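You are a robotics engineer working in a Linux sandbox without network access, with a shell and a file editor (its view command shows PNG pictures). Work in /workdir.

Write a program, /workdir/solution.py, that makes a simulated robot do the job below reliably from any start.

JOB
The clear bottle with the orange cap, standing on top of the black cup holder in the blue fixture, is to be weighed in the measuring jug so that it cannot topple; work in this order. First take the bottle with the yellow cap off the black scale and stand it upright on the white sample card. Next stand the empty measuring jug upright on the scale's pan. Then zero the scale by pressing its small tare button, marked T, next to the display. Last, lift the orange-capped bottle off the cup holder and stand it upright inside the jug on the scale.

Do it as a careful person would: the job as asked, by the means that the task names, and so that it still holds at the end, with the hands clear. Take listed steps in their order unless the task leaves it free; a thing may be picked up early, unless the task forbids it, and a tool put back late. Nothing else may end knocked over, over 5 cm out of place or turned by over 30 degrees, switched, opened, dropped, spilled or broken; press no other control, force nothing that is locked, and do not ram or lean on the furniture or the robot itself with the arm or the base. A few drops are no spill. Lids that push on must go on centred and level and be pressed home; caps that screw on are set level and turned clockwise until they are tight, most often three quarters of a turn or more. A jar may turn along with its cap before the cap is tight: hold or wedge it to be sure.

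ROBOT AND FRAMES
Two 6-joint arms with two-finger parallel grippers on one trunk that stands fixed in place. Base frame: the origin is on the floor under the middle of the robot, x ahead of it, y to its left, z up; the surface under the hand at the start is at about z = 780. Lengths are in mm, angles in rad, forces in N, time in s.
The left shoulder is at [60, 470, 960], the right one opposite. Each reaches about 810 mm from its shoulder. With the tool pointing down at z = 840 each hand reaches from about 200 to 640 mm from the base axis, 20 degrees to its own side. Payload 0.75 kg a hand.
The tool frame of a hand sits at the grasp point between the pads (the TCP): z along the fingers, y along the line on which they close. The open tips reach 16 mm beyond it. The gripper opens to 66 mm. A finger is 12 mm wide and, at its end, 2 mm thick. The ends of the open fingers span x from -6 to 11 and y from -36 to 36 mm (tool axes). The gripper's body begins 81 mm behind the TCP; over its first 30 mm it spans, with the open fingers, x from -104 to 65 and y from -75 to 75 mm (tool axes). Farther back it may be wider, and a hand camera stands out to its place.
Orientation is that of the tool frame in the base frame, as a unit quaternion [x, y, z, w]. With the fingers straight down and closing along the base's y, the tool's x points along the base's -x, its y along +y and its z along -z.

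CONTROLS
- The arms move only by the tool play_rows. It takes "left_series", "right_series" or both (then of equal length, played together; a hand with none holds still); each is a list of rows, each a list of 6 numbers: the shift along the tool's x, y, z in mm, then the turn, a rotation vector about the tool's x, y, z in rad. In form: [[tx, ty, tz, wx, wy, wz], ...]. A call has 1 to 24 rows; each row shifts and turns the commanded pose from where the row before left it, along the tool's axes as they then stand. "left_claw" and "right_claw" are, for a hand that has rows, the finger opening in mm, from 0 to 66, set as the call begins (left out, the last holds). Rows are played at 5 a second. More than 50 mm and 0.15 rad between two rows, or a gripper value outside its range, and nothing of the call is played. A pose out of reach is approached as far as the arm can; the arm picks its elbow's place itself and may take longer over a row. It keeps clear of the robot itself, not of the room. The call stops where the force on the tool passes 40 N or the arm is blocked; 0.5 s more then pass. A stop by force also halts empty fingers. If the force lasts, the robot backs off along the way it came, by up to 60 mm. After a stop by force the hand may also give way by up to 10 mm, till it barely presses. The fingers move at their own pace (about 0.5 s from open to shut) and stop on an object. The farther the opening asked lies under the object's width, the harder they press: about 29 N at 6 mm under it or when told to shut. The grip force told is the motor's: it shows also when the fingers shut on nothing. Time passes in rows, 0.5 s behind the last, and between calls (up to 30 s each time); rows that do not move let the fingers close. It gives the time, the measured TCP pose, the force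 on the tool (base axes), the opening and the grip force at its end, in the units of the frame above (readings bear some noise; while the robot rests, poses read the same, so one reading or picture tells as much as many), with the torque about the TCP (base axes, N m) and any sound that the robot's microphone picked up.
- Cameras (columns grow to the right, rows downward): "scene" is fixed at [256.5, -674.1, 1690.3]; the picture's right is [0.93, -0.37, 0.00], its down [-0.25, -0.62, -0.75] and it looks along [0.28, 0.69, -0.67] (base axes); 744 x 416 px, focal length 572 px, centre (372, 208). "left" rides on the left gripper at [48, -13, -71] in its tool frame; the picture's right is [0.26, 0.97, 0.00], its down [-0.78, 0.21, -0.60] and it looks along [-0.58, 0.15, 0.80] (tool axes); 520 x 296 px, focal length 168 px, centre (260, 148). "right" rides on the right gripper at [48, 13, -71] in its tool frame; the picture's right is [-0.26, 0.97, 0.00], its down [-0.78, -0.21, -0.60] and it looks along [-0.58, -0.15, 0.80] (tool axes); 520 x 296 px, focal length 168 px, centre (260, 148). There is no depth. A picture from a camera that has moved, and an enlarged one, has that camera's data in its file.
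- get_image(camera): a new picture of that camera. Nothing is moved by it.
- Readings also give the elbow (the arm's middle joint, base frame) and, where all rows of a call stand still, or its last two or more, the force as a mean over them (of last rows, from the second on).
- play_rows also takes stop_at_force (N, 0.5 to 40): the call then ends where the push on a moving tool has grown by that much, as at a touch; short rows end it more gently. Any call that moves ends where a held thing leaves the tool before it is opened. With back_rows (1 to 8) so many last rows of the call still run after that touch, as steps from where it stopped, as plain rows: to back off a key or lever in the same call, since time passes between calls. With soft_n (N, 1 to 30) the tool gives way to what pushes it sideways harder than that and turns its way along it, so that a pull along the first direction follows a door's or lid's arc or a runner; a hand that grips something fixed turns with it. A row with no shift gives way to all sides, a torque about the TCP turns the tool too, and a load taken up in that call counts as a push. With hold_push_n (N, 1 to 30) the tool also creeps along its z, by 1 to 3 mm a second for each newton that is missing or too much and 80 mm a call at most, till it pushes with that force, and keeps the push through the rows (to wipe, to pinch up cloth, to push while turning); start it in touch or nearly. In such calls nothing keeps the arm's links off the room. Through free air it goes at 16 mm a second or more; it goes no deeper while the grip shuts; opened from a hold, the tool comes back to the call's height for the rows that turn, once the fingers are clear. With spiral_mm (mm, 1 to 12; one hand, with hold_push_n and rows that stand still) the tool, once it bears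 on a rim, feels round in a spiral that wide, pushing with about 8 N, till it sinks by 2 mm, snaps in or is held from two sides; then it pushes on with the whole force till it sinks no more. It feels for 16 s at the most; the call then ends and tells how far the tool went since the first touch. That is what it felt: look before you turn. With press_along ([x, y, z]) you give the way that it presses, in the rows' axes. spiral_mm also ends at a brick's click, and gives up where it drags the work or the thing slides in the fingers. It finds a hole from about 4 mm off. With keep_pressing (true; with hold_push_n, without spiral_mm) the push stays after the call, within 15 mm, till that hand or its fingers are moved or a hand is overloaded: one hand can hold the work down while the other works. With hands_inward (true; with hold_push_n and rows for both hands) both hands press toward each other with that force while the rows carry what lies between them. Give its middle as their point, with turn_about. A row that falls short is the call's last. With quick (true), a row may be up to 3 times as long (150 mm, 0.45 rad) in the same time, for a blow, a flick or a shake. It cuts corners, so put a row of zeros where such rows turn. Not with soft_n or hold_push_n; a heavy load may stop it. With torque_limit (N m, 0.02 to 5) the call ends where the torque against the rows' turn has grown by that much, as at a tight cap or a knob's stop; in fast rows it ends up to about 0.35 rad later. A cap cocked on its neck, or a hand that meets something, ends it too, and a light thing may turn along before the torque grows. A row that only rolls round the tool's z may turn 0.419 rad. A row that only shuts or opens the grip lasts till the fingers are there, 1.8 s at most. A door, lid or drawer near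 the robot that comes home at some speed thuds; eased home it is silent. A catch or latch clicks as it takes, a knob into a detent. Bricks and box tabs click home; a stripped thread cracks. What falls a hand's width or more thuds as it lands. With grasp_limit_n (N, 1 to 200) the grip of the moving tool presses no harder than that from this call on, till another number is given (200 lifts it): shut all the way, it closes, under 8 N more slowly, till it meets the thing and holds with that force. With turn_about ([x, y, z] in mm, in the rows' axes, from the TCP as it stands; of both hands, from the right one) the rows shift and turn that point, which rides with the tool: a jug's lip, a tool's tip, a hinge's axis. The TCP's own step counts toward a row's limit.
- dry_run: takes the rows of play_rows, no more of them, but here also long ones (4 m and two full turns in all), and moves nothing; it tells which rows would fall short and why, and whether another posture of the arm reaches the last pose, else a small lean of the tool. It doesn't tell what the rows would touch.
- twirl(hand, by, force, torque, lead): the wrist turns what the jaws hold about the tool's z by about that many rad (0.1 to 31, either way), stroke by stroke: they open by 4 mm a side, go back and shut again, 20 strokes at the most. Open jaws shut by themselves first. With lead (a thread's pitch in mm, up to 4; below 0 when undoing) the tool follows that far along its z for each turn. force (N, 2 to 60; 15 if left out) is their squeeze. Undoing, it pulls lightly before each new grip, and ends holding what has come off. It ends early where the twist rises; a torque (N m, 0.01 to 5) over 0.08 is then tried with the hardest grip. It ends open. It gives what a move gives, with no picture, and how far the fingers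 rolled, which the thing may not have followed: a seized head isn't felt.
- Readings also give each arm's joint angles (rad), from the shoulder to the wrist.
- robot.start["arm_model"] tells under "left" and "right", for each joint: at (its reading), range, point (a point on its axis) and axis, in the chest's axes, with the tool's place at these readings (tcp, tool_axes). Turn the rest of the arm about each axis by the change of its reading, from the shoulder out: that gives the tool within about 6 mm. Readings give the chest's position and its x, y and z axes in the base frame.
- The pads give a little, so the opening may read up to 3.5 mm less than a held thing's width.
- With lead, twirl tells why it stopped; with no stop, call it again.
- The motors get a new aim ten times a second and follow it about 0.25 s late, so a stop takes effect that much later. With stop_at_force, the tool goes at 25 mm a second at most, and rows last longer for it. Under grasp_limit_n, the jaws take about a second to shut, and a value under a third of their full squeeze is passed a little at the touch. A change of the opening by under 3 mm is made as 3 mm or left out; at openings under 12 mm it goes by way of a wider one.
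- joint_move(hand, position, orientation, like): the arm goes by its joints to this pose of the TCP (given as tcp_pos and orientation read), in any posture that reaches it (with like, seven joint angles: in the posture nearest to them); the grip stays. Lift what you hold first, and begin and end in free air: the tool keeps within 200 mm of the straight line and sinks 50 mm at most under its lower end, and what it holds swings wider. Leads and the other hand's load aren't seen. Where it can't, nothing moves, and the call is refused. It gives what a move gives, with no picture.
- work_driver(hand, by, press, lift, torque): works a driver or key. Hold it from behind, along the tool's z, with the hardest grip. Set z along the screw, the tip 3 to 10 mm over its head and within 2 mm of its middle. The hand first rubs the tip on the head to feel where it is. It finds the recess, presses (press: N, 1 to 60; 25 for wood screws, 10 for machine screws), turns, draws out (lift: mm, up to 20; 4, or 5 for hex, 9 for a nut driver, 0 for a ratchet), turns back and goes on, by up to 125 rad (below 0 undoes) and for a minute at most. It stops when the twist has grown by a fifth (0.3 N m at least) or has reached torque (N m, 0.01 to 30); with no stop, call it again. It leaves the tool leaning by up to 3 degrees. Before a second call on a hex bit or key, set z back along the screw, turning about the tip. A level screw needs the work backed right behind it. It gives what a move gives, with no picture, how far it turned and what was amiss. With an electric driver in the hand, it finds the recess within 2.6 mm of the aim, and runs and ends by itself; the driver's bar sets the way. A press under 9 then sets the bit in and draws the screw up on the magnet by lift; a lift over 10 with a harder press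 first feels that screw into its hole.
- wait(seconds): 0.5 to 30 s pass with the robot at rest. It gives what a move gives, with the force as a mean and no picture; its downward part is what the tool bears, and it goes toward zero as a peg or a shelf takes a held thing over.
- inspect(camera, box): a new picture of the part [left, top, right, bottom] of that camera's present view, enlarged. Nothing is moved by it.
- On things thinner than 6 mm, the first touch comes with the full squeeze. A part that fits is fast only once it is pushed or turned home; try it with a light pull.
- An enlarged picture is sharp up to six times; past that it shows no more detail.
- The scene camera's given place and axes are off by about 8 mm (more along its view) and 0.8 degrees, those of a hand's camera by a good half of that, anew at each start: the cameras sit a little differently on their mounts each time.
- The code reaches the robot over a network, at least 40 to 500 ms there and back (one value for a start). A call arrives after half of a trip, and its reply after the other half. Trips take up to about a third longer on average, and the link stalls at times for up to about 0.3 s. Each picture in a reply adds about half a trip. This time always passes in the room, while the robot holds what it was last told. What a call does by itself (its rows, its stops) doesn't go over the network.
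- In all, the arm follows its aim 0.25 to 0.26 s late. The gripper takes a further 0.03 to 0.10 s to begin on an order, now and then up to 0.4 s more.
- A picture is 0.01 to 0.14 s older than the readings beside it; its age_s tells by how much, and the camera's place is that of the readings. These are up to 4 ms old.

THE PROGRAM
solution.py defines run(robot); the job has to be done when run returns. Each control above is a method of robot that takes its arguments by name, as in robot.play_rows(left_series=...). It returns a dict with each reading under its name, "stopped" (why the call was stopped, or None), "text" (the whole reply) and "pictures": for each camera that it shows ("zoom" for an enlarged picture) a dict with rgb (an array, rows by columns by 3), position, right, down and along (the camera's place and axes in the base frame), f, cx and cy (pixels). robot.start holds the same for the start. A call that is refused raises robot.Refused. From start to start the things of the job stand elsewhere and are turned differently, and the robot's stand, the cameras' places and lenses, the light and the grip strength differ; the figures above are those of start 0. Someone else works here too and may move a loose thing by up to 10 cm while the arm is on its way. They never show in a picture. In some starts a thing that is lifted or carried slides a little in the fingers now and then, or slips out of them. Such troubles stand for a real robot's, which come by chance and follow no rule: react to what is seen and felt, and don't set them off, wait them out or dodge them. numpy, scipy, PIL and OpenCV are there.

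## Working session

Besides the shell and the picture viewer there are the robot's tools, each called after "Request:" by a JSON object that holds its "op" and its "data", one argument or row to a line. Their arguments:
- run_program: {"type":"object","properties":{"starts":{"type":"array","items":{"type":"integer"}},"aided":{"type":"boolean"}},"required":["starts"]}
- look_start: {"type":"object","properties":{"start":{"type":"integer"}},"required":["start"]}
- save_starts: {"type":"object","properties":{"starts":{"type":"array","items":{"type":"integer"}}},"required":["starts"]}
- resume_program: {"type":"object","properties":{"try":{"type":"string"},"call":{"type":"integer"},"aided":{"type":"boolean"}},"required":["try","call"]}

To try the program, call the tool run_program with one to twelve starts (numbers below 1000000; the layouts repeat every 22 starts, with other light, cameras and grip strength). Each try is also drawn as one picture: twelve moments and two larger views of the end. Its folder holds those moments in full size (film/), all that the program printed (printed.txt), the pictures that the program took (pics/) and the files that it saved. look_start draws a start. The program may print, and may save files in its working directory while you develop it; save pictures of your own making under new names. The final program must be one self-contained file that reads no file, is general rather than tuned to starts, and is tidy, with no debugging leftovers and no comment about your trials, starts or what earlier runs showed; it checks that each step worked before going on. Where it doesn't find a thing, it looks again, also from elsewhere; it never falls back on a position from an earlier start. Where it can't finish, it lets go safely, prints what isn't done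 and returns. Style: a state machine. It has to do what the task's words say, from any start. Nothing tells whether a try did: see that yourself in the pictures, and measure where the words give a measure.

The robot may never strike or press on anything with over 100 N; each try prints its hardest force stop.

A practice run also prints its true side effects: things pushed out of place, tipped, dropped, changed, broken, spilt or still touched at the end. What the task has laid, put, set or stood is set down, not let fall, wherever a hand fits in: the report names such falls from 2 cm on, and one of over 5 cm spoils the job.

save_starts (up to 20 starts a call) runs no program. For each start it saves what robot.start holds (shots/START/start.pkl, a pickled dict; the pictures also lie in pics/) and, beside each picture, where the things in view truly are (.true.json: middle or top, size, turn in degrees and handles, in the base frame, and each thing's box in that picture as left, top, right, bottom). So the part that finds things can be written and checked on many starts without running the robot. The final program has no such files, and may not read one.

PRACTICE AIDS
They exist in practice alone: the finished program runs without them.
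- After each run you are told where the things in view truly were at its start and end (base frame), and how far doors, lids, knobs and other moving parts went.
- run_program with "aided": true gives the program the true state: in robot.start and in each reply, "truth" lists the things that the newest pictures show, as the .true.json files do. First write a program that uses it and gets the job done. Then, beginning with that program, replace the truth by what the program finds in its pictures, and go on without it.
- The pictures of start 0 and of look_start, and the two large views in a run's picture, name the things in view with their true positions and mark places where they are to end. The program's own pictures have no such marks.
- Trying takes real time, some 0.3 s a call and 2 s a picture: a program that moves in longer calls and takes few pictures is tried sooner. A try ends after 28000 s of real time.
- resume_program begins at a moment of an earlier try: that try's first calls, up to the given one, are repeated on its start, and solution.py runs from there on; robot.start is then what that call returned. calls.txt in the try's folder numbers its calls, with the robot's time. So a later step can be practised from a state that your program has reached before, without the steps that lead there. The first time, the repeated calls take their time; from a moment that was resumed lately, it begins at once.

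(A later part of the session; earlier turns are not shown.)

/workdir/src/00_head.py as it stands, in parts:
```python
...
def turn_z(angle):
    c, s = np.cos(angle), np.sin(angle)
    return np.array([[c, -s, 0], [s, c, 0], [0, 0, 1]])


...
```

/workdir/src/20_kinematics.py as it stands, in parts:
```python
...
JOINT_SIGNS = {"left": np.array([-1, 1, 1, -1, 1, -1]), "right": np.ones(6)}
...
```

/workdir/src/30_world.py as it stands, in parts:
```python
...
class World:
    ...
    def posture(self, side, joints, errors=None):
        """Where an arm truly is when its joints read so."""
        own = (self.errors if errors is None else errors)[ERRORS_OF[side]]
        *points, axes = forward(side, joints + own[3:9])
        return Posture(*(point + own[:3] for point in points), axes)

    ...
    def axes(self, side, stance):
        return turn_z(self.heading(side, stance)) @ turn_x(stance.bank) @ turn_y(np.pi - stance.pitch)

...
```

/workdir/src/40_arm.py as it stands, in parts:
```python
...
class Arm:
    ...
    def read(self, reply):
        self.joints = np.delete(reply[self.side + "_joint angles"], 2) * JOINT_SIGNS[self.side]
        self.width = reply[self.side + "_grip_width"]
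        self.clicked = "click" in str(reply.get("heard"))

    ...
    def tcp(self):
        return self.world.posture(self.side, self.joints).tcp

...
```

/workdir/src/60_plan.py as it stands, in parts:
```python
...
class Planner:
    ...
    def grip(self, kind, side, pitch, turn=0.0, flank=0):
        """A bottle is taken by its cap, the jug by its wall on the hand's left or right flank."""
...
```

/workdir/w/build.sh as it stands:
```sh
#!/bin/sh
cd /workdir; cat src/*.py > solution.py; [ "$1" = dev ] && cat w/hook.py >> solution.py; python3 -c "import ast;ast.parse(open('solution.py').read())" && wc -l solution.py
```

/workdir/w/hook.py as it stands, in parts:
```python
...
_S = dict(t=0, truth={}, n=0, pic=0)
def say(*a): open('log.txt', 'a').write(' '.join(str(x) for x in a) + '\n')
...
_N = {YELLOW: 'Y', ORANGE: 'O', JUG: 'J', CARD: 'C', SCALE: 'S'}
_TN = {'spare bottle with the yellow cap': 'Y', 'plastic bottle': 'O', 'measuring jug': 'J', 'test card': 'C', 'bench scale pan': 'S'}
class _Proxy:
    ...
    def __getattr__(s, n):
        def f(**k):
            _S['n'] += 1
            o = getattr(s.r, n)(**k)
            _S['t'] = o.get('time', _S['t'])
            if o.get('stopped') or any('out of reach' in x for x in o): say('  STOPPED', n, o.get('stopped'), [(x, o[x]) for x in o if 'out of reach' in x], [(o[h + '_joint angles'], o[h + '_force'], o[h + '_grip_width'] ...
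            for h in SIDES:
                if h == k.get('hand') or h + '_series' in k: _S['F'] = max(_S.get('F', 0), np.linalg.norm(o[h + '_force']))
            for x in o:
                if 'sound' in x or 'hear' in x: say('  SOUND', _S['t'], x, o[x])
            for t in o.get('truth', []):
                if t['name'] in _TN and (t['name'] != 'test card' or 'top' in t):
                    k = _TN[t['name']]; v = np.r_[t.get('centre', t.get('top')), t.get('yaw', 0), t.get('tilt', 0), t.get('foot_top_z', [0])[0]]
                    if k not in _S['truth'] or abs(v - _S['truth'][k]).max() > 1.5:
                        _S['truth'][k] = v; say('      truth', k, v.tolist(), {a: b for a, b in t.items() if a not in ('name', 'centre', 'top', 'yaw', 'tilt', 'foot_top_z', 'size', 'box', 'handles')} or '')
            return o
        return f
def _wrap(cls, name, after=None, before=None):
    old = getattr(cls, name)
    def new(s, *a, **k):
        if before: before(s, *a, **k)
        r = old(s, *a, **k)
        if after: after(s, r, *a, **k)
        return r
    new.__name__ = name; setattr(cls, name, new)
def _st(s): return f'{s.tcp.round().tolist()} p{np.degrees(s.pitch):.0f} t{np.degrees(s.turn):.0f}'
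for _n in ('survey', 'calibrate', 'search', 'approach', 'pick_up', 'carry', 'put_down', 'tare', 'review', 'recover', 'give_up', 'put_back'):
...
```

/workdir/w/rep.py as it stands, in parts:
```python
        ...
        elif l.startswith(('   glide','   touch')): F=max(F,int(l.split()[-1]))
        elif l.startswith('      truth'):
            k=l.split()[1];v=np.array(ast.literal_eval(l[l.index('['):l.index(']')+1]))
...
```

Request:
{"op": "run_program", "data": {
  "starts": [100,101,102,103,104,105,106,107,108,109,112,115],
  "aided": true
}}

```text
start 100: the program ran to its end; ended at 352 s after 244 calls; force stops 0; side effects: none; picture: runs/017_start100/film.png
truly, at the start (base frame, mm): spare bottle with the yellow cap middle [398.0, -153.0, 893.0], turned -90.0 degrees; test card top [639.0, 126.0, 782.0], turned -12.0 degrees; measuring jug middle [389.0, 104.0, 852.0], turned 38.0 degrees; bench scale pan top [398.0, -153.0, 798.0], turned -90.0 degrees; bench scale tare button middle [294.0, -208.0, 799.0], slid to -0.0 (shut 0.0, open 2.0); plastic bottle middle [762.0, -393.0, 1111.0], turned 82.0 degrees; bottle cap middle [398.0, -153.0, 983.0], turned -90.0 degrees; bottle cap middle [650.0, 537.0, 1000.0], turned -60.0 degrees; clamp lever middle [624.0, -395.0, 954.0], turned to 0.0 degrees (shut 0.0, open 75.0); brass thumb screw middle [636.0, -402.0, 921.0], turned to 0.0 degrees (shut 0.0, open 360.0); front hold-down finger middle [696.0, -420.0, 1019.0], turned to 0.0 degrees (shut 0.0, open 80.0); black star knob middle [669.0, -376.0, 960.0], turned to 0.0 degrees (shut 0.0, open 270.0)
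truly, at the end (base frame, mm): spare bottle with the yellow cap middle [637.0, 124.0, 878.0], turned -60.0 degrees; test card top [639.0, 126.0, 782.0], turned -12.0 degrees; measuring jug middle [413.0, -151.0, 870.0], turned -3.0 degrees; bench scale tare button middle [294.0, -208.0, 799.0], slid to -0.0 (shut 0.0, open 2.0); plastic bottle middle [403.0, -150.0, 897.0], turned 119.0 degrees; bottle cap middle [650.0, 537.0, 1000.0], turned -60.0 degrees; hex key middle [520.0, -610.0, 782.0], turned -70.0 degrees; clamp lever middle [624.0, -395.0, 954.0], turned to 0.0 degrees (shut 0.0, open 75.0); sample bottle two middle [610.0, 657.0, 875.0], turned -98.0 degrees; brass thumb screw middle [636.0, -402.0, 921.0], turned to 0.0 degrees (shut 0.0, open 360.0); tall bottle middle [650.0, 537.0, 893.0], turned -60.0 degrees
truly, parts that move: bench scale tare button slides from 0 (shut) to 2 (open) mm: -0 at the start, -0 to 1.9 on the way, -0 at the end; clamp lever turns from 0 (shut) to 75 (open) degrees: 0 at the start, 0 to 0 on the way, 0 at the end; brass thumb screw turns from 0 (shut) to 360 (open) degrees: 0 at the start, 0 to 0 on the way, 0 at the end; front hold-down finger turns from 0 (shut) to 80 (open) degrees: 0 at the start, 0 to 0 on the way, 0 at the end; black star knob turns from 0 (shut) to 270 (open) degrees: 0 at the start, 0 to 0 on the way, 0 at the end; front probe tip slides from 0 (shut) to 4 (open) mm: 3.2 at the start, 3.2 to 3.4 on the way, 3.4 at the end; rear hold-down finger turns from 0 (shut) to 80 (open) degrees: -0 at the start, -0 to -0 on the way, -0 at the end; rear steel lock screw turns from 0 (shut) to 180 (open) degrees: 0 at the start, 0 to 0 on the way, 0 at the end
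Setback in approach: the orange-capped bottle is not seen where it was
The job is done.

start 101: the program ran to its end; ended at 386 s after 244 calls; force stops 0; side effects: none; picture: runs/017_start101/film.png
truly, at the start (base frame, mm): spare bottle with the yellow cap middle [398.0, -17.0, 893.0], turned -90.0 degrees; test card top [703.0, 304.0, 782.0], turned -103.0 degrees; measuring jug middle [441.0, 320.0, 852.0], turned -110.0 degrees; bench scale pan top [398.0, -17.0, 798.0], turned -90.0 degrees; plastic bottle middle [745.0, -248.0, 1111.0], turned -180.0 degrees; hex key middle [520.0, -460.0, 782.0], turned -70.0 degrees; bottle cap middle [650.0, 673.0, 1000.0], turned -60.0 degrees; clamp lever middle [624.0, -245.0, 954.0], turned to 0.0 degrees (shut 0.0, open 75.0)
truly, at the end (base frame, mm): spare bottle with the yellow cap middle [703.0, 308.0, 878.0], turned -49.0 degrees; test card top [703.0, 304.0, 782.0], turned -103.0 degrees; measuring jug middle [410.0, -32.0, 870.0], turned -54.0 degrees; bench scale pan top [398.0, -17.0, 798.0], turned -90.0 degrees; plastic bottle middle [405.0, -12.0, 897.0], turned -145.0 degrees; jug top [402.0, -20.0, 802.0], turned -54.0 degrees; spanner middle [505.0, -670.0, 784.0], turned -96.0 degrees; hex key middle [520.0, -460.0, 782.0], turned -70.0 degrees
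truly, parts that move: clamp lever turns from 0 (shut) to 75 (open) degrees: 0 at the start, 0 to 0 on the way, 0 at the end; bench scale tare button slides from 0 (shut) to 2 (open) mm: -0 at the start, -0 to 1.7 on the way, -0 at the end; brass thumb screw turns from 0 (shut) to 360 (open) degrees: 0 at the start, 0 to 0 on the way, 0 at the end; black star knob turns from 0 (shut) to 270 (open) degrees: 0 at the start, 0 to 0 on the way, 0 at the end; front probe tip slides from 0 (shut) to 4 (open) mm: 3.2 at the start, 3.2 to 3.4 on the way, 3.4 at the end; front hold-down finger turns from 0 (shut) to 80 (open) degrees: 0 at the start, 0 to 0 on the way, 0 at the end; height gauge on key slides from 0 (shut) to 3 (open) mm: -0 at the start, -0 to -0 on the way, -0 at the end; rear hold-down finger turns from 0 (shut) to 80 (open) degrees: -0 at the start, -0 to -0 on the way, -0 at the end
The job is done.

start 102: the program ran to its end; ended at 387 s after 230 calls; force stops 0; side effects: none; picture: runs/017_start102/film.png
truly, at the start (base frame, mm): spare bottle with the yellow cap middle [398.0, -81.0, 893.0], turned -90.0 degrees; test card top [640.0, 300.0, 782.0], turned 56.0 degrees; measuring jug middle [389.0, 167.0, 852.0], turned -169.0 degrees; bench scale pan top [398.0, -81.0, 798.0], turned -90.0 degrees; plastic bottle middle [749.0, -258.0, 1111.0], turned 41.0 degrees; bottle cap middle [650.0, 609.0, 1000.0], turned -60.0 degrees; clamp lever middle [624.0, -295.0, 954.0], turned to 0.0 degrees (shut 0.0, open 75.0); hex key middle [520.0, -510.0, 782.0], turned -70.0 degrees; bottle cap middle [398.0, -81.0, 983.0], turned -90.0 degrees; front hold-down finger middle [696.0, -320.0, 1019.0], turned to 0.0 degrees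 (shut 0.0, open 80.0)
truly, at the end (base frame, mm): spare bottle with the yellow cap middle [635.0, 298.0, 878.0], turned -48.0 degrees; test card top [640.0, 300.0, 782.0], turned 56.0 degrees; measuring jug middle [390.0, -75.0, 870.0], turned 115.0 degrees; bench scale tare button middle [294.0, -136.0, 799.0], slid to -0.0 (shut 0.0, open 2.0); plastic bottle middle [405.0, -90.0, 897.0], turned 71.0 degrees; bottle cap middle [650.0, 609.0, 1000.0], turned -60.0 degrees; hex key middle [520.0, -510.0, 782.0], turned -70.0 degrees; spanner middle [505.0, -720.0, 784.0], turned -96.0 degrees
truly, parts that move: clamp lever turns from 0 (shut) to 75 (open) degrees: 0 at the start, 0 to 0 on the way, 0 at the end; front hold-down finger turns from 0 (shut) to 80 (open) degrees: 0 at the start, 0 to 0 on the way, 0 at the end; bench scale tare button slides from 0 (shut) to 2 (open) mm: -0 at the start, -0 to 1 on the way, -0 at the end; brass thumb screw turns from 0 (shut) to 360 (open) degrees: 0 at the start, 0 to 0 on the way, 0 at the end; black star knob turns from 0 (shut) to 270 (open) degrees: 0 at the start, 0 to 0 on the way, 0 at the end; front probe tip slides from 0 (shut) to 4 (open) mm: 3.2 at the start, 3.2 to 3.4 on the way, 3.4 at the end; rear hold-down finger turns from 0 (shut) to 80 (open) degrees: -0 at the start, -0 to -0 on the way, -0 at the end
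The job is done.

start 103: the program ran to its end; ended at 381 s after 250 calls; force stops 0; side effects: none; picture: runs/017_start103/film.png
truly, at the start (base frame, mm): spare bottle with the yellow cap middle [398.0, -96.0, 893.0], turned -90.0 degrees; test card top [665.0, 262.0, 782.0], turned 111.0 degrees; measuring jug middle [425.0, 236.0, 852.0], turned 81.0 degrees; bench scale pan top [398.0, -96.0, 798.0], turned -90.0 degrees; bench scale tare button middle [294.0, -151.0, 799.0], slid to -0.0 (shut 0.0, open 2.0); plastic bottle middle [742.0, -262.0, 1111.0], turned -74.0 degrees; bottle cap middle [650.0, 594.0, 1000.0], turned -60.0 degrees; clamp lever middle [624.0, -295.0, 954.0], turned to 0.0 degrees (shut 0.0, open 75.0); bottle cap middle [398.0, -96.0, 983.0], turned -90.0 degrees; hex key middle [520.0, -510.0, 782.0], turned -70.0 degrees; brass thumb screw middle [636.0, -302.0, 921.0], turned to 0.0 degrees (shut 0.0, open 360.0); front hold-down finger middle [696.0, -320.0, 1019.0], turned to 0.0 degrees (shut 0.0, open 80.0)
truly, at the end (base frame, mm): spare bottle with the yellow cap middle [670.0, 264.0, 878.0], turned -50.0 degrees; test card top [665.0, 262.0, 782.0], turned 111.0 degrees; measuring jug middle [396.0, -83.0, 870.0], turned 117.0 degrees; bench scale tare button middle [294.0, -151.0, 799.0], slid to -0.0 (shut 0.0, open 2.0); plastic bottle middle [410.0, -103.0, 897.0], turned -46.0 degrees; bottle cap middle [650.0, 594.0, 1000.0], turned -60.0 degrees; tall bottle middle [650.0, 594.0, 893.0], turned -60.0 degrees; sample bottle two middle [610.0, 714.0, 875.0], turned -98.0 degrees
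truly, parts that move: bench scale tare button slides from 0 (shut) to 2 (open) mm: -0 at the start, -0 to 1.3 on the way, -0 at the end; clamp lever turns from 0 (shut) to 75 (open) degrees: 0 at the start, 0 to 0 on the way, 0 at the end; brass thumb screw turns from 0 (shut) to 360 (open) degrees: 0 at the start, 0 to 0 on the way, 0 at the end; front hold-down finger turns from 0 (shut) to 80 (open) degrees: 0 at the start, 0 to 0 on the way, 0 at the end; black star knob turns from 0 (shut) to 270 (open) degrees: 0 at the start, 0 to 0 on the way, 0 at the end; front probe tip slides from 0 (shut) to 4 (open) mm: 3.3 at the start, 3.3 to 3.4 on the way, 3.4 at the end; rear hold-down finger turns from 0 (shut) to 80 (open) degrees: -0 at the start, -0 to -0 on the way, -0 at the end; rear steel lock screw turns from 0 (shut) to 180 (open) degrees: 0 at the start, 0 to 0 on the way, 0 at the end
Setback in approach: the orange-capped bottle is not seen where it was
The job is done.

start 104: the program ran to its end; ended at 304 s after 214 calls; force stops 0; side effects: none; picture: runs/017_start104/film.png
truly, at the start (base frame, mm): spare bottle with the yellow cap middle [398.0, 70.0, 893.0], turned -90.0 degrees; test card top [648.0, 290.0, 782.0], turned -93.0 degrees; measuring jug middle [362.0, 261.0, 852.0], turned 157.0 degrees; bench scale pan top [398.0, 70.0, 798.0], turned -90.0 degrees; bench scale tare button middle [294.0, 15.0, 799.0], slid to -0.0 (shut 0.0, open 2.0); plastic bottle middle [735.0, -239.0, 1111.0], turned 68.0 degrees; hex key middle [520.0, -460.0, 782.0], turned -70.0 degrees; clamp lever middle [624.0, -245.0, 954.0], turned to 0.0 degrees (shut 0.0, open 75.0); bottle cap middle [398.0, 70.0, 983.0],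 turned -90.0 degrees
truly, at the end (base frame, mm): spare bottle with the yellow cap middle [653.0, 286.0, 878.0], turned -59.0 degrees; test card top [648.0, 290.0, 782.0], turned -93.0 degrees; measuring jug middle [391.0, 81.0, 870.0], turned 116.0 degrees; bench scale pan top [398.0, 70.0, 798.0], turned -90.0 degrees; bench scale tare button middle [294.0, 15.0, 799.0], slid to -0.0 (shut 0.0, open 2.0); plastic bottle middle [400.0, 71.0, 897.0], turned 106.0 degrees; jug top [398.0, 68.0, 802.0], turned 116.0 degrees; spanner middle [505.0, -670.0, 784.0], turned -96.0 degrees; hex key middle [520.0, -460.0, 782.0], turned -70.0 degrees
truly, parts that move: bench scale tare button slides from 0 (shut) to 2 (open) mm: -0 at the start, -0 to 2 on the way, -0 at the end; clamp lever turns from 0 (shut) to 75 (open) degrees: 0 at the start, 0 to 0 on the way, 0 at the end; black star knob turns from 0 (shut) to 270 (open) degrees: 0 at the start, 0 to 0 on the way, 0 at the end; front hold-down finger turns from 0 (shut) to 80 (open) degrees: 0 at the start, 0 to 0 on the way, 0 at the end; brass thumb screw turns from 0 (shut) to 360 (open) degrees: 0 at the start, 0 to 0 on the way, 0 at the end; front probe tip slides from 0 (shut) to 4 (open) mm: 3.2 at the start, 3.2 to 3.4 on the way, 3.4 at the end; rear hold-down finger turns from 0 (shut) to 80 (open) degrees: -0 at the start, -0 to -0 on the way, -0 at the end
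The job is done.

start 105: the program ran to its end; ended at 323 s after 216 calls; force stops 0; side effects: none; picture: runs/017_start105/film.png
truly, at the start (base frame, mm): spare bottle with the yellow cap middle [398.0, -312.0, 893.0], turned -90.0 degrees; test card top [571.0, 70.0, 782.0], turned 114.0 degrees; measuring jug middle [287.0, -54.0, 852.0], turned -177.0 degrees; bench scale pan top [398.0, -312.0, 798.0], turned -90.0 degrees; bench scale tare button middle [294.0, -367.0, 799.0], slid to -0.0 (shut 0.0, open 2.0); plastic bottle middle [768.0, -315.0, 1111.0], turned 102.0 degrees; bottle cap middle [398.0, -312.0, 983.0], turned -90.0 degrees; bottle cap middle [650.0, 378.0, 1000.0], turned -60.0 degrees; sample bottle two middle [610.0, 498.0, 875.0], turned -98.0 degrees; clamp lever middle [624.0, -295.0, 954.0], turned to 0.0 degrees (shut 0.0, open 75.0); bench scale middle [380.0, -312.0, 789.0], turned -90.0 degrees; sample bottle one middle [610.0, 608.0, 875.0], turned -80.0 degrees
truly, at the end (base frame, mm): spare bottle with the yellow cap middle [572.0, 72.0, 878.0], turned -68.0 degrees; test card top [571.0, 70.0, 782.0], turned 114.0 degrees; measuring jug middle [383.0, -306.0, 870.0], turned 150.0 degrees; bench scale pan top [398.0, -312.0, 798.0], turned -90.0 degrees; bench scale tare button middle [294.0, -367.0, 799.0], slid to -0.0 (shut 0.0, open 2.0); plastic bottle middle [400.0, -317.0, 897.0], turned 114.0 degrees; jug top [395.0, -313.0, 802.0], turned 150.0 degrees; bottle cap middle [400.0, -317.0, 987.0], turned 114.0 degrees; hex key middle [520.0, -510.0, 782.0], turned -70.0 degrees; sample bottle two middle [610.0, 498.0, 875.0], turned -98.0 degrees; bench scale middle [380.0, -312.0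, 789.0], turned -90.0 degrees; spanner middle [505.0, -720.0, 784.0], turned -96.0 degrees
truly, parts that move: bench scale tare button slides from 0 (shut) to 2 (open) mm: -0 at the start, -0 to 2 on the way, -0 at the end; clamp lever turns from 0 (shut) to 75 (open) degrees: 0 at the start, 0 to 0 on the way, 0 at the end; front hold-down finger turns from 0 (shut) to 80 (open) degrees: 0 at the start, 0 to 0 on the way, 0 at the end; black star knob turns from 0 (shut) to 270 (open) degrees: 0 at the start, 0 to 0 on the way, 0 at the end; brass thumb screw turns from 0 (shut) to 360 (open) degrees: 0 at the start, 0 to 0 on the way, 0 at the end; front probe tip slides from 0 (shut) to 4 (open) mm: 3.2 at the start, 3.2 to 3.4 on the way, 3.4 at the end; left probe tip slides from 0 (shut) to 4 (open) mm: 3 at the start, 2.9 to 3 on the way, 2.9 at the end; rear hold-down finger turns from 0 (shut) to 80 (open) degrees: -0 at the start, -0 to -0 on the way, -0 at the end
The job is done.

start 106: the program ran to its end; ended at 396 s after 233 calls; force stops 0; side effects: none; picture: runs/017_start106/film.png
truly, at the start (base frame, mm): spare bottle with the yellow cap middle [398.0, -202.0, 893.0], turned -90.0 degrees; test card top [582.0, 239.0, 782.0], turned -8.0 degrees; measuring jug middle [375.0, 41.0, 852.0], turned -168.0 degrees; bench scale pan top [398.0, -202.0, 798.0], turned -90.0 degrees; bench scale tare button middle [294.0, -257.0, 799.0], slid to -0.0 (shut 0.0, open 2.0); plastic bottle middle [744.0, -256.0, 1111.0], turned -106.0 degrees; jug top [389.0, 44.0, 784.0], turned -168.0 degrees; bottle cap middle [398.0, -202.0, 983.0], turned -90.0 degrees; bottle cap middle [650.0, 488.0, 1000.0], turned -60.0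 degrees; clamp lever middle [624.0, -295.0, 954.0], turned to 0.0 degrees (shut 0.0, open 75.0); bench scale middle [380.0, -202.0, 789.0], turned -90.0 degrees; tall bottle middle [650.0, 488.0, 893.0], turned -60.0 degrees; sample bottle two middle [610.0, 608.0, 875.0], turned -98.0 degrees
truly, at the end (base frame, mm): spare bottle with the yellow cap middle [583.0, 240.0, 878.0], turned -48.0 degrees; test card top [582.0, 239.0, 782.0], turned -8.0 degrees; measuring jug middle [397.0, -183.0, 870.0], turned 115.0 degrees; bench scale tare button middle [294.0, -257.0, 799.0], slid to -0.0 (shut 0.0, open 2.0); plastic bottle middle [406.0, -195.0, 897.0], turned -83.0 degrees; hex key middle [520.0, -510.0, 782.0], turned -70.0 degrees; bottle cap middle [406.0, -195.0, 987.0], turned -83.0 degrees; spanner middle [505.0, -720.0, 784.0], turned -96.0 degrees
truly, parts that move: bench scale tare button slides from 0 (shut) to 2 (open) mm: -0 at the start, -0 to 2 on the way, -0 at the end; clamp lever turns from 0 (shut) to 75 (open) degrees: 0 at the start, 0 to 0 on the way, 0 at the end; brass thumb screw turns from 0 (shut) to 360 (open) degrees: 0 at the start, 0 to 0 on the way, 0 at the end; black star knob turns from 0 (shut) to 270 (open) degrees: 0 at the start, 0 to 0 on the way, 0 at the end; front probe tip slides from 0 (shut) to 4 (open) mm: 3.2 at the start, 3.2 to 3.4 on the way, 3.4 at the end; front hold-down finger turns from 0 (shut) to 80 (open) degrees: 0 at the start, 0 to 0 on the way, 0 at the end; left probe tip slides from 0 (shut) to 4 (open) mm: 3 at the start, 3 to 3 on the way, 3 at the end; rear hold-down finger turns from 0 (shut) to 80 (open) degrees: -0 at the start, -0 to -0 on the way, -0 at the end
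Setback in approach: it found no way there; nothing moved
The job is done.

start 107: the program ran to its end; ended at 364 s after 212 calls; force stops 0; side effects: none; picture: runs/017_start107/film.png
truly, at the start (base frame, mm): spare bottle with the yellow cap middle [398.0, -244.0, 893.0], turned -90.0 degrees; test card top [554.0, 42.0, 782.0], turned -27.0 degrees; measuring jug middle [357.0, 30.0, 852.0], turned 140.0 degrees; bench scale pan top [398.0, -244.0, 798.0], turned -90.0 degrees; bench scale tare button middle [294.0, -299.0, 799.0], slid to -0.0 (shut 0.0, open 2.0); plastic bottle middle [761.0, -350.0, 1111.0], turned 144.0 degrees; jug top [368.0, 21.0, 784.0], turned 140.0 degrees; bottle cap middle [398.0, -244.0, 983.0], turned -90.0 degrees; bottle cap middle [650.0, 446.0, 1000.0], turned -60.0 degrees; sample bottle two middle [610.0, 566.0, 875.0], turned -98.0 degrees; bench scale middle [380.0, -244.0, 789.0], turned -90.0 degrees; tall bottle middle [650.0, 446.0, 893.0], turned -60.0 degrees
truly, at the end (base frame, mm): spare bottle with the yellow cap middle [553.0, 41.0, 878.0], turned -82.0 degrees; test card top [555.0, 42.0, 782.0], turned -27.0 degrees; measuring jug middle [406.0, -221.0, 870.0], turned 89.0 degrees; bench scale pan top [398.0, -244.0, 798.0], turned -90.0 degrees; bench scale tare button middle [294.0, -299.0, 799.0], slid to -0.0 (shut 0.0, open 2.0); plastic bottle middle [407.0, -231.0, 897.0], turned 168.0 degrees; jug top [405.0, -235.0, 802.0], turned 89.0 degrees; bottle cap middle [407.0, -231.0, 987.0], turned 168.0 degrees; hex key middle [520.0, -510.0, 782.0], turned -70.0 degrees; bottle cap middle [650.0, 446.0, 1000.0], turned -60.0 degrees; sample bottle two middle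 [610.0, 566.0, 875.0], turned -98.0 degrees; spanner middle [505.0, -720.0, 784.0], turned -96.0 degrees; sample bottle one middle [610.0, 676.0, 875.0], turned -80.0 degrees
truly, parts that move: bench scale tare button slides from 0 (shut) to 2 (open) mm: -0 at the start, -0 to 1.7 on the way, -0 at the end; clamp lever turns from 0 (shut) to 75 (open) degrees: 0 at the start, 0 to 0 on the way, 0 at the end; brass thumb screw turns from 0 (shut) to 360 (open) degrees: 0 at the start, 0 to 0 on the way, 0 at the end; black star knob turns from 0 (shut) to 270 (open) degrees: 0 at the start, 0 to 0 on the way, 0 at the end; front hold-down finger turns from 0 (shut) to 80 (open) degrees: 0 at the start, 0 to 0 on the way, 0 at the end; front probe tip slides from 0 (shut) to 4 (open) mm: 3.3 at the start, 3.3 to 3.4 on the way, 3.4 at the end; left probe tip slides from 0 (shut) to 4 (open) mm: 3 at the start, 2.9 to 3 on the way, 2.9 at the end; rear hold-down finger turns from 0 (shut) to 80 (open) degrees: -0 at the start, -0 to -0 on the way, -0 at the end
The job is done.

start 108: the program ran to its end; ended at 338 s after 236 calls; force stops 0; side effects: none; picture: runs/017_start108/film.png
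truly, at the start (base frame, mm): spare bottle with the yellow cap middle [311.0, -180.0, 893.0], turned -90.0 degrees; test card top [657.0, 111.0, 782.0], turned -11.0 degrees; measuring jug middle [351.0, 148.0, 852.0], turned -139.0 degrees; bench scale pan top [311.0, -180.0, 798.0], turned -90.0 degrees; plastic bottle middle [775.0, -351.0, 1111.0], turned 41.0 degrees; bottle cap middle [563.0, 510.0, 1000.0], turned -60.0 degrees; bottle cap middle [311.0, -180.0, 983.0], turned -90.0 degrees; tall bottle middle [563.0, 510.0, 893.0], turned -60.0 degrees; clamp lever middle [624.0, -345.0, 954.0], turned to 0.0 degrees (shut 0.0, open 75.0); sample bottle two middle [523.0, 630.0, 875.0], turned -98.0 degrees; front hold-down finger middle [696.0, -370.0, 1019.0], turned to 0.0 degrees (shut 0.0, open 80.0); black star knob middle [669.0, -326.0, 960.0], turned to 0.0 degrees (shut 0.0, open 270.0); hex key middle [520.0, -560.0, 782.0], turned -70.0 degrees
truly, at the end (base frame, mm): spare bottle with the yellow cap middle [657.0, 108.0, 878.0], turned -53.0 degrees; test card top [657.0, 111.0, 782.0], turned -10.0 degrees; measuring jug middle [301.0, -181.0, 870.0], turned -165.0 degrees; plastic bottle middle [320.0, -182.0, 897.0], turned 79.0 degrees; bottle cap middle [563.0, 510.0, 1000.0], turned -60.0 degrees; sample bottle two middle [523.0, 630.0, 875.0], turned -98.0 degrees; tall bottle middle [563.0, 510.0, 893.0], turned -60.0 degrees; sample bottle one middle [523.0, 740.0, 875.0], turned -80.0 degrees; bottle cap middle [320.0, -182.0, 987.0], turned 79.0 degrees; hex key middle [520.0, -560.0, 782.0], turned -70.0 degrees; clamp lever middle [624.0, -345.0, 954.0], turned to 0.0 degrees (shut 0.0, open 75.0)
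truly, parts that move: clamp lever turns from 0 (shut) to 75 (open) degrees: 0 at the start, 0 to 0 on the way, 0 at the end; front hold-down finger turns from 0 (shut) to 80 (open) degrees: 0 at the start, 0 to 0 on the way, 0 at the end; black star knob turns from 0 (shut) to 270 (open) degrees: 0 at the start, 0 to 0 on the way, 0 at the end; bench scale tare button slides from 0 (shut) to 2 (open) mm: -0 at the start, -0 to 1.1 on the way, -0 at the end; brass thumb screw turns from 0 (shut) to 360 (open) degrees: 0 at the start, 0 to 0 on the way, 0 at the end; rear hold-down finger turns from 0 (shut) to 80 (open) degrees: -0 at the start, -0 to -0 on the way, -0 at the end; front probe tip slides from 0 (shut) to 4 (open) mm: 3.4 at the start, 3.4 to 3.4 on the way, 3.4 at the end
The job is done.

start 109: the program ran to its end; ended at 403 s after 237 calls; force stops 0; side effects: none; picture: runs/017_start109/film.png
truly, at the start (base frame, mm): spare bottle with the yellow cap middle [398.0, -23.0, 893.0], turned -90.0 degrees; test card top [569.0, 169.0, 782.0], turned -165.0 degrees; measuring jug middle [360.0, 305.0, 852.0], turned -27.0 degrees; bench scale pan top [398.0, -23.0, 798.0], turned -90.0 degrees; plastic bottle middle [767.0, -274.0, 1111.0], turned -121.0 degrees; jug top [347.0, 312.0, 784.0], turned -27.0 degrees; clamp lever middle [624.0, -295.0, 954.0], turned to 0.0 degrees (shut 0.0, open 75.0); bottle cap middle [650.0, 667.0, 1000.0], turned -60.0 degrees; hex key middle [520.0, -510.0, 782.0], turned -70.0 degrees; front hold-down finger middle [696.0, -320.0, 1019.0], turned to 0.0 degrees (shut 0.0, open 80.0)
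truly, at the end (base frame, mm): spare bottle with the yellow cap middle [570.0, 172.0, 878.0], turned -65.0 degrees; test card top [569.0, 169.0, 782.0], turned -165.0 degrees; measuring jug middle [408.0, -32.0, 870.0], turned -33.0 degrees; plastic bottle middle [392.0, -19.0, 897.0], turned -84.0 degrees; hex key middle [520.0, -510.0, 782.0], turned -70.0 degrees; spanner middle [505.0, -720.0, 784.0], turned -96.0 degrees
truly, parts that move: clamp lever turns from 0 (shut) to 75 (open) degrees: 0 at the start, 0 to 0 on the way, 0 at the end; front hold-down finger turns from 0 (shut) to 80 (open) degrees: 0 at the start, 0 to 0 on the way, 0 at the end; bench scale tare button slides from 0 (shut) to 2 (open) mm: -0 at the start, -0 to 1.6 on the way, -0 at the end; black star knob turns from 0 (shut) to 270 (open) degrees: 0 at the start, 0 to 0 on the way, 0 at the end; brass thumb screw turns from 0 (shut) to 360 (open) degrees: 0 at the start, 0 to 0 on the way, 0 at the end; front probe tip slides from 0 (shut) to 4 (open) mm: 3.2 at the start, 3.2 to 3.4 on the way, 3.4 at the end; rear hold-down finger turns from 0 (shut) to 80 (open) degrees: -0 at the start, -0 to -0 on the way, -0 at the end
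The job is done.

start 112: the program ran to its end; ended at 335 s after 232 calls; force stops 0; side effects: none; picture: runs/017_start112/film.png
truly, at the start (base frame, mm): spare bottle with the yellow cap middle [398.0, -193.0, 893.0], turned -90.0 degrees; test card top [586.0, 161.0, 782.0], turned -14.0 degrees; measuring jug middle [367.0, 93.0, 852.0], turned -162.0 degrees; bench scale pan top [398.0, -193.0, 798.0], turned -90.0 degrees; bench scale tare button middle [294.0, -248.0, 799.0], slid to -0.0 (shut 0.0, open 2.0); plastic bottle middle [772.0, -377.0, 1111.0], turned 142.0 degrees; bottle cap middle [398.0, -193.0, 983.0], turned -90.0 degrees; bottle cap middle [650.0, 497.0, 1000.0], turned -60.0 degrees; bench scale middle [380.0, -193.0, 789.0], turned -90.0 degrees; tall bottle middle [650.0, 497.0, 893.0], turned -60.0 degrees
truly, at the end (base frame, mm): spare bottle with the yellow cap middle [585.0, 159.0, 878.0], turned -57.0 degrees; test card top [586.0, 161.0, 782.0], turned -14.0 degrees; measuring jug middle [391.0, -174.0, 870.0], turned 101.0 degrees; bench scale tare button middle [294.0, -248.0, 799.0], slid to -0.0 (shut 0.0, open 2.0); plastic bottle middle [390.0, -187.0, 897.0], turned 175.0 degrees; bottle cap middle [650.0, 497.0, 1000.0], turned -60.0 degrees; hex key middle [520.0, -610.0, 782.0], turned -70.0 degrees; bottle cap middle [390.0, -187.0, 987.0], turned 175.0 degrees; clamp lever middle [624.0, -395.0, 954.0], turned to 0.0 degrees (shut 0.0, open 75.0); sample bottle two middle [610.0, 617.0, 875.0], turned -98.0 degrees
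truly, parts that move: bench scale tare button slides from 0 (shut) to 2 (open) mm: -0 at the start, -0 to 1.2 on the way, -0 at the end; clamp lever turns from 0 (shut) to 75 (open) degrees: 0 at the start, 0 to 0 on the way, 0 at the end; black star knob turns from 0 (shut) to 270 (open) degrees: 0 at the start, 0 to 0 on the way, 0 at the end; front hold-down finger turns from 0 (shut) to 80 (open) degrees: 0 at the start, 0 to 0 on the way, 0 at the end; front probe tip slides from 0 (shut) to 4 (open) mm: 3.2 at the start, 3.2 to 3.4 on the way, 3.4 at the end; rear hold-down finger turns from 0 (shut) to 80 (open) degrees: -0 at the start, -0 to -0 on the way, -0 at the end
The job is done.

start 115: the program ran to its end; ended at 428 s after 240 calls; force stops 0; side effects: none; picture: runs/017_start115/film.png
truly, at the start (base frame, mm): spare bottle with the yellow cap middle [398.0, -185.0, 893.0], turned -90.0 degrees; test card top [702.0, 168.0, 782.0], turned -136.0 degrees; measuring jug middle [443.0, 29.0, 852.0], turned -56.0 degrees; bench scale pan top [398.0, -185.0, 798.0], turned -90.0 degrees; bench scale tare button middle [294.0, -240.0, 799.0], slid to -0.0 (shut 0.0, open 2.0); plastic bottle middle [739.0, -288.0, 1111.0], turned 38.0 degrees; jug top [435.0, 41.0, 784.0], turned -56.0 degrees; bottle cap middle [398.0, -185.0, 983.0], turned -90.0 degrees; bottle cap middle [650.0, 505.0, 1000.0], turned -60.0 degrees; clamp lever middle [624.0, -295.0, 954.0], turned to 0.0 degrees (shut 0.0, open 75.0); hex key middle [520.0, -510.0, 782.0], turned -70.0 degrees; brass thumb screw middle [636.0, -302.0, 921.0], turned to 0.0 degrees (shut 0.0, open 360.0); front hold-down finger middle [696.0, -320.0, 1019.0],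 turned to 0.0 degrees (shut 0.0, open 80.0); tall bottle middle [650.0, 505.0, 893.0], turned -60.0 degrees
truly, at the end (base frame, mm): spare bottle with the yellow cap middle [699.0, 168.0, 878.0], turned -53.0 degrees; test card top [702.0, 168.0, 782.0], turned -136.0 degrees; measuring jug middle [400.0, -199.0, 870.0], turned -71.0 degrees; bench scale tare button middle [294.0, -240.0, 799.0], slid to -0.0 (shut 0.0, open 2.0); plastic bottle middle [393.0, -185.0, 897.0], turned 64.0 degrees; hex key middle [520.0, -510.0, 782.0], turned -70.0 degrees; spanner middle [505.0, -720.0, 784.0], turned -96.0 degrees; bottle cap middle [650.0, 505.0, 1000.0], turned -60.0 degrees; sample bottle two middle [610.0, 625.0, 875.0], turned -98.0 degrees; clamp lever middle [624.0, -295.0, 954.0], turned to 0.0 degrees (shut 0.0, open 75.0); bottle cap middle [393.0, -185.0, 987.0], turned 64.0 degrees; front hold-down finger middle [696.0, -320.0, 1019.0], turned to 0.0 degrees (shut 0.0, open 80.0); sponge middle [520.0, -880.0, 796.0]
truly, parts that move: bench scale tare button slides from 0 (shut) to 2 (open) mm: -0 at the start, -0 to 2 on the way, -0 at the end; clamp lever turns from 0 (shut) to 75 (open) degrees: 0 at the start, 0 to 0 on the way, 0 at the end; brass thumb screw turns from 0 (shut) to 360 (open) degrees: 0 at the start, 0 to 0 on the way, 0 at the end; front hold-down finger turns from 0 (shut) to 80 (open) degrees: 0 at the start, 0 to 0 on the way, 0 at the end; black star knob turns from 0 (shut) to 270 (open) degrees: 0 at the start, 0 to 0 on the way, 0 at the end; front probe tip slides from 0 (shut) to 4 (open) mm: 3.2 at the start, 3.2 to 3.4 on the way, 3.4 at the end; left probe tip slides from 0 (shut) to 4 (open) mm: 3 at the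 start, 2.9 to 3 on the way, 2.9 at the end; rear hold-down finger turns from 0 (shut) to 80 (open) degrees: -0 at the start, -0 to -0 on the way, -0 at the end
Setback in approach: the orange-capped bottle is not seen where it was
The job is done.
```

```bash
cd /workdir; python3 w/rep.py 017; for s in 100 103 115; do grep -B7 -A14 "not seen where" runs/017_start$s/log.txt | grep -E "look|PRINT|at S|put" | cut -c1-200; echo; done; grep -B6 -A3 "no way" runs/017_start106/log.txt | cut -c1-200
```

```text
017_start100 Y3 J3 O3 apY@38 pk ca pd apJ@81 pk ca pd tare@131 <click> apO@156 "Setback in approach: the orange-capped bottle is not seen where it was" recover@163 apO@172 pk ca pd review@240 "The job is done." t352 n244 cpu53 Fmax28
017_start101 Y3 J5 O9 apY@47 pk ca pd apJ@92 pk ca pd tare@134 <click> apO@170 pk ca pd review@239 "The job is done." t385 n244 cpu51 Fmax28
017_start102 Y7 J7 O9 apY@42 pk ca pd apJ@82 pk ca pd tare@123 <click> <click> apO@156 pk ca pd review@225 "The job is done." t385 n230 cpu53 Fmax34
017_start103 Y5 J5 O9 apY@39 pk ca pd apJ@86 pk ca pd tare@126 <click> apO@159 "Setback in approach: the orange-capped bottle is not seen where it was" recover@166 apO@175 pk ca pd review@246 "The job is done." t381 n250 cpu53 Fmax28
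017_start104 Y6 J1 O3 apY@36 pk ca pd apJ@71 pk ca pd tare@111 <click> apO@143 pk ca pd review@210 "The job is done." t304 n214 cpu48 Fmax30
017_start105 Y2 J3 O7 apY@36 pk ca pd apJ@88 pk ca pd tare@126 <click> apO@151 pk ca pd review@212 "The job is done." t322 n216 cpu44 Fmax25
017_start106 Y1 J8 O3 apY@36 "Setback in approach: it found no way there; nothing moved" recover@38 apY@41 pk ca pd apJ@94 pk ca TILT J 5 in carry pd tare@135 <click> apO@161 pk ca pd review@229 "The job is done." t395 n233 cpu47 Fmax29
017_start107 Y1 J12 O3 apY@38 pk ca pd apJ@79 pk ca TILT J 24 in carry pd tare@119 <click> apO@143 pk ca pd review@208 "The job is done." t364 n212 cpu43 Fmax36
017_start108 Y2 J4 O6 apY@40 pk ca pd apJ@84 pk MOVED J in pick_up [-47, -35, 0, 0, 0] apJ@95 pk ca pd tare@141 <click> apO@165 pk ca pd review@232 "The job is done." t337 n236 cpu47 Fmax35
017_start109 Y3 J2 O6 apY@42 pk ca pd apJ@85 pk MOVED J in pick_up [-18, -96, 0, 2, 0] apJ@97 pk ca pd tare@139 <click> apO@169 pk ca pd review@233 "The job is done." t402 n237 cpu49 Fmax26
017_start112 Y3 J6 O3 apY@35 pk ca pd apJ@93 pk ca TILT J 5 in carry pd apJ@135 tare@141 <click> apO@166 pk ca pd review@228 "The job is done." t335 n232 cpu48 Fmax23
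017_start115 Y4 J3 O2 apY@37 pk ca pd apJ@96 pk ca pd tare@141 <click> apO@166 "Setback in approach: the orange-capped bottle is not seen where it was" recover@172 apO@183 pk ca pd review@236 "The job is done." t427 n240 cpu56 Fmax27
  look right c 163 seen SCJY Os-1.03/1.0 Oh-0.74/1.0
    at S[294, -152, 798, -1] C[640, 127, 782, 352] J[399, -150, 943, -2] Y[636, 125, 965, 0] O[759, -392, 1200, 0]
PRINT Setback in approach: the orange-capped bottle is not seen where it was
    put O [ 759.  -392.  1199.5    0. ]
  look None c 172 seen SCJYO Os+2.13/1.0 Oz+1.40/1.0
    at S[294, -152, 798, -1] C[640, 127, 782, 352] J[399, -150, 943, -2] Y[636, 125, 965, 0] O[759, -392, 1200, 0]
  look right c 179 seen SCJY Os-0.92/1.0 Oh-0.80/1.0

  look right c 166 seen SCJY Os-0.49/1.0 Oh-0.67/1.0
    at S[295, -95, 798, 0] C[667, 263, 782, 295] J[403, -95, 943, 101] Y[670, 264, 966, 0] O[741, -261, 1200, 0]
PRINT Setback in approach: the orange-capped bottle is not seen where it was
    put O [ 740.9 -261.1 1199.5    0. ]
  look None c 175 seen SCJYO Os+2.07/1.0 Oz+1.24/1.0
    at S[295, -95, 798, 0] C[667, 263, 782, 295] J[403, -95, 943, 101] Y[670, 264, 966, 0] O[740, -261, 1200, 0]
  look right c 182 seen SCJY Os-0.39/1.0 Oh-0.69/1.0

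  look right c 172 seen SJY Cs-2.31/1.0 Os-0.08/1.0 Oh-0.74/1.0
    at S[289, -190, 798, 0] C[703, 160, 782, 48] J[391, -193, 943, 289] Y[700, 159, 966, 0] O[734, -300, 1200, 0]
PRINT Setback in approach: the orange-capped bottle is not seen where it was
    put O [ 734.5 -300.1 1199.5    0. ]
  look None c 183 seen SJYO Cs-2.31/1.0 Os+2.07/1.0 Oz+1.39/1.0
    at S[288, -190, 798, 0] C[702, 160, 782, 48] J[391, -193, 943, 289] Y[700, 159, 966, 0] O[734, -300, 1200, 0]
  look right c 189 seen SJY Cs-2.31/1.0 Os-0.09/1.0 Oh-0.66/1.0

  look right c 36 seen SCJYO Sh+1.94/1.0 Ch+1.57/1.0 Jh+1.32/1.0 Yh+1.64/1.0
    new rS[-0.1, -0.1, 0.1] rC[0.2, 0.3, 0.5] rJ[-0.2, -0.1, -0.2] rY[0.1, -0.2, -0.3] rms [0.17, 0.16, 0.5]
    at S[291, -201, 798, 0] C[581, 242, 782, 356] J[387, 45, 925, 194] Y[396, -202, 981, 0] O[748, -261, 1199, 0]
    err [ 0.  -0.1  1.2] [-0.1  0.1  0.1 -0.3  2.  -0.4  0.   0.  -0. ] mount [ 1.9  1.2 -2.3] 2.16
== approach Y t=66 call=36 cpu=26 
   jump r [278.0, -571.0, 1120.0] p0 t0 miss [-0.2 -0.3  1.1]
PRINT Setback in approach: it found no way there; nothing moved
== recover Y t=71 call=38 cpu=26 
   jump l [214.0, 654.0, 1120.0] p0 t0 miss [-1.1 -0.8 -0.8]
   jump r [278.0, -571.0, 1120.0] p0 t0 miss [-1.2 -0.9 -0. ]
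```

```bash
cd /workdir; awk '/== pick_up J/,/== tare/' runs/017_start107/log.txt | cut -c1-170 | grep -v "^    new\|err" | head -60
```

```text
== pick_up J t=165 call=92 cpu=30 
   glide r [314.0, 5.0, 947.0] p15 t45 miss [-1.   0.  -0.7] w 65.8 c 94 q3 1.21 F 9
  look None c 95 seen J 
    at S[295, -245, 798, 0] C[556, 40, 782, 337] J[369, 20, 925, 140] Y[554, 40, 966, 0] O[760, -355, 1199, 0]
   glide r [314.0, 5.0, 925.0] p15 t45 miss [ 0.  -0.3  0.3] w 65.8 c 96 q3 1.25 F 9
   glide r [314.0, 5.0, 913.0] p15 t45 miss [0.7 0.5 0.6] w 65.8 c 97 q3 1.27 F 8
   claw 0.0 2.4 miss [ 1.5  0.9 -0.1]
== carry J t=177 call=98 cpu=31 
      truth J [354.0, 28.0, 874.0, 140.0, 2.0, 799.0] 
      truth J [355.0, 29.0, 895.0, 141.0, 1.0, 820.0] 
   glide r [314.0, 5.0, 959.0] p15 t45 miss [ 0.8 -0.7  0.2] w 2.4 c 100 q3 1.18 F 14
      truth J [355.0, 28.0, 901.0, 140.0, 1.0, 827.0] 
      truth J [353.0, 25.0, 890.0, 140.0, 2.0, 816.0] 
      truth J [351.0, -96.0, 869.0, 119.0, 24.0, 763.0] 
      truth J [398.0, -217.0, 876.0, 91.0, 5.0, 795.0] 
   glide r [353.0, -211.0, 959.0] p15 t15 miss [0.1 0.4 5.7] w 2.4 c 104 q3 1.93 F 20
  look None c 106 seen SCYO Os+2.06/1.0 Oz+1.16/1.0
    at S[295, -245, 798, 0] C[556, 40, 782, 337] Y[554, 40, 966, 0] O[760, -355, 1199, 0]
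== put_down J t=193 call=106 cpu=31 
      truth J [402.0, -221.0, 872.0, 90.0, 1.0, 797.0] 
   glide r [353.0, -211.0, 955.0] p15 t15 miss [0.1 0.1 3.3] w 2.4 c 107 q3 1.94 F 9
   glide r [353.0, -211.0, 955.0] p15 t15 miss [0.4 0.7 0.9] w 2.4 c 108 q3 1.94 F 14
      truth J [406.0, -220.0, 871.0, 89.0, 0.0, 797.0] 
   glide r [353.0, -211.0, 945.0] p15 t15 miss [ 3.2  3.2 11. ] w 2.4 c 109 q3 1.94 F 26
 - release t=199 call=109
   touch r [353.0, -211.0, 942.0] p15 t15 miss [ 3.4  3.3 12.9] w 2.4 c 110 F 28
   relax [356.0, -208.0, 955.0] p15 t15 miss [ 0.1 -0.3  0.4]
    put J [ 402.5 -241.6  943.2   89.4]
   claw 4.4 4.8 miss [-0.1 -0.7  0.3]
   claw 9.4 9.7 miss [ 0.4 -1.3  0.3]
   claw 66.0 65.6 miss [-0.1 -0.7  0.3]
   glide r [356.0, -208.0, 989.0] p15 t15 miss [ 0.6 -1.3  2.2] w 65.6 c 115 q3 1.85 F 10
   glide r [345.0, -218.0, 1042.0] p15 t15 miss [ 0.9 -1.6  1.1] w 65.6 c 116 q3 1.75 F 11
  look right c 119 seen SCJYO Js+1.76/1.0 Jz+1.54/1.0 Sh-0.42/1.0 Ch+1.36/1.0 Jh+1.31/0.9 Yh+1.33/1.0
    at S[295, -244, 798, 0] C[556, 41, 782, 337] J[406, -236, 943, 89] Y[555, 41, 966, 0] O[760, -355, 1199, 0]
== tare - t=211 call=119 cpu=35 
```

View /workdir/runs/017_start107/film.png

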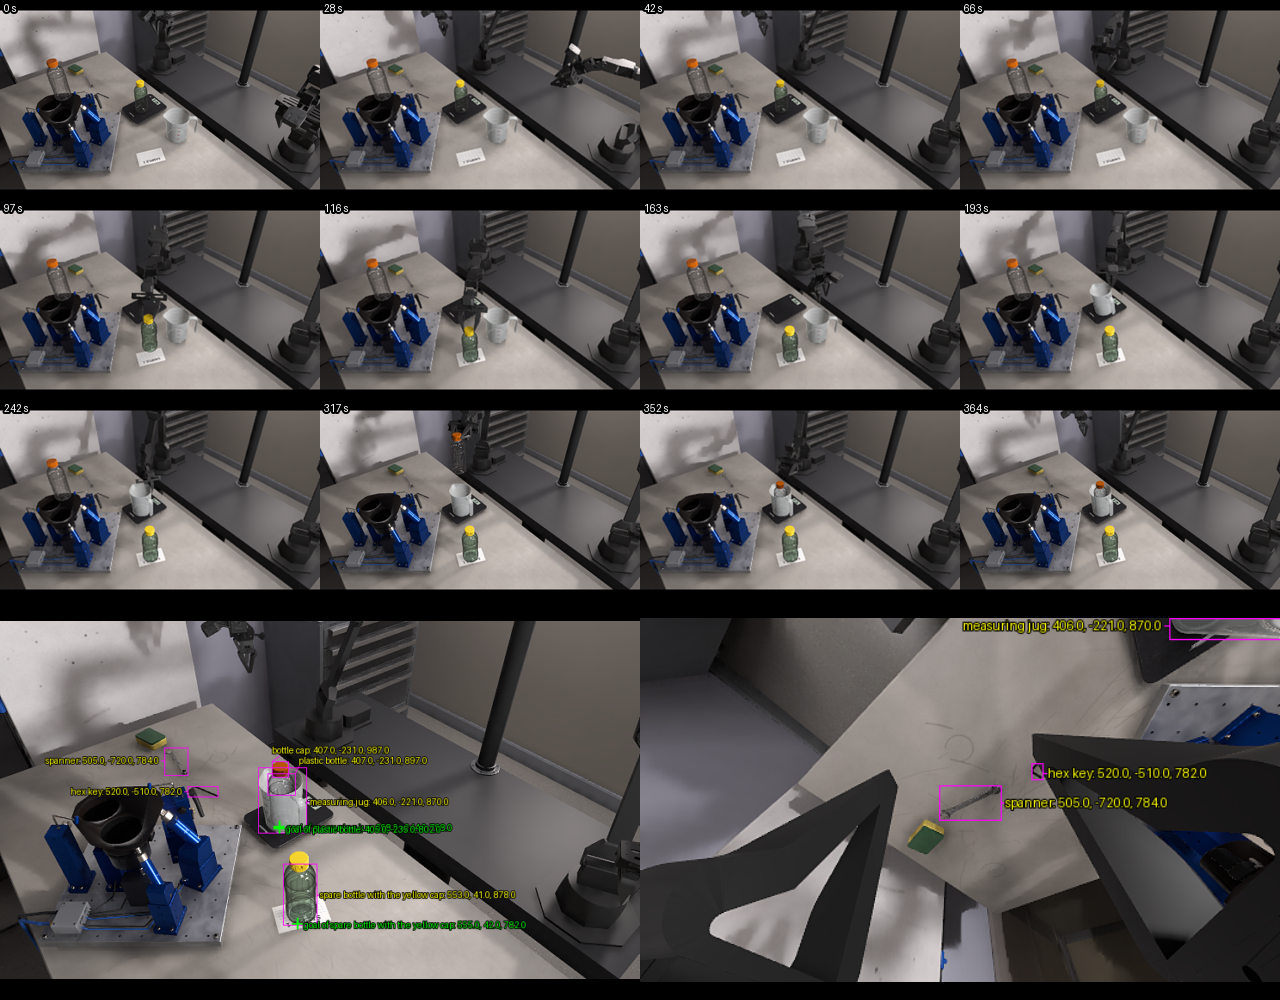

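```bash
cd /workdir; python3 - <<'E'
def sub(path, old, new):
    s=open(path).read(); assert s.count(old)==1,(path,old,s.count(old)); open(path,'w').write(s.replace(old,new))
sub('w/hook.py','''            return o
        return f
''','''            j = _S.get('job')
            if j and j.holding and 'truth' in o and j.grip.side + '_joint angles' in o:
                h = j.grip.side; k = _N[j.grip.kind]
                P = j.world.posture(h, np.delete(o[h + '_joint angles'], 2) * JOINT_SIGNS[h])
                for t in o['truth']:
                    if _TN.get(t['name']) == k:
                        hd = np.arctan2(-P.axes[0, 1], P.axes[1, 1])
                        v = np.r_[(t['centre'] - P.tcp) @ turn_z(hd), t.get('tilt', 0), o[h + '_grip_width']]
                        if _S.get('ih') is None or abs(v - _S['ih']).max() > 2.5:
                            _S['ih'] = v; say('      inhand', k, v.round().astype(int).tolist(), 'tcp', P.tcp.round().tolist(), 't', _S['t'], 'c', _S['n'], 'gf', o[h + '_grasp_force'])
            elif j and not j.holding: _S['ih'] = None
            return o
        return f
''')
sub('w/hook.py','''def _st(s)''','''_wrap(Job, '__init__', after=lambda s, r, *a: _S.update(job=s))
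def _st(s)''')
sub('w/rep.py','''        elif l.startswith('      truth'):''','''        elif l.startswith('      inhand'):
            v=np.array(ast.literal_eval(l[l.index('['):l.index(']')+1]))
            if ph=='pick_up': ih=v
            elif ph!='release' and (np.abs(v-ih)[:3].max()>7 or abs(v[2]-ih[2])>4): out.append(f'SLID {l.split()[1]} {(v-ih).tolist()}');ih=v
        elif l.startswith('      truth'):''')
E
w/build.sh dev
```

```text
1675 solution.py
```

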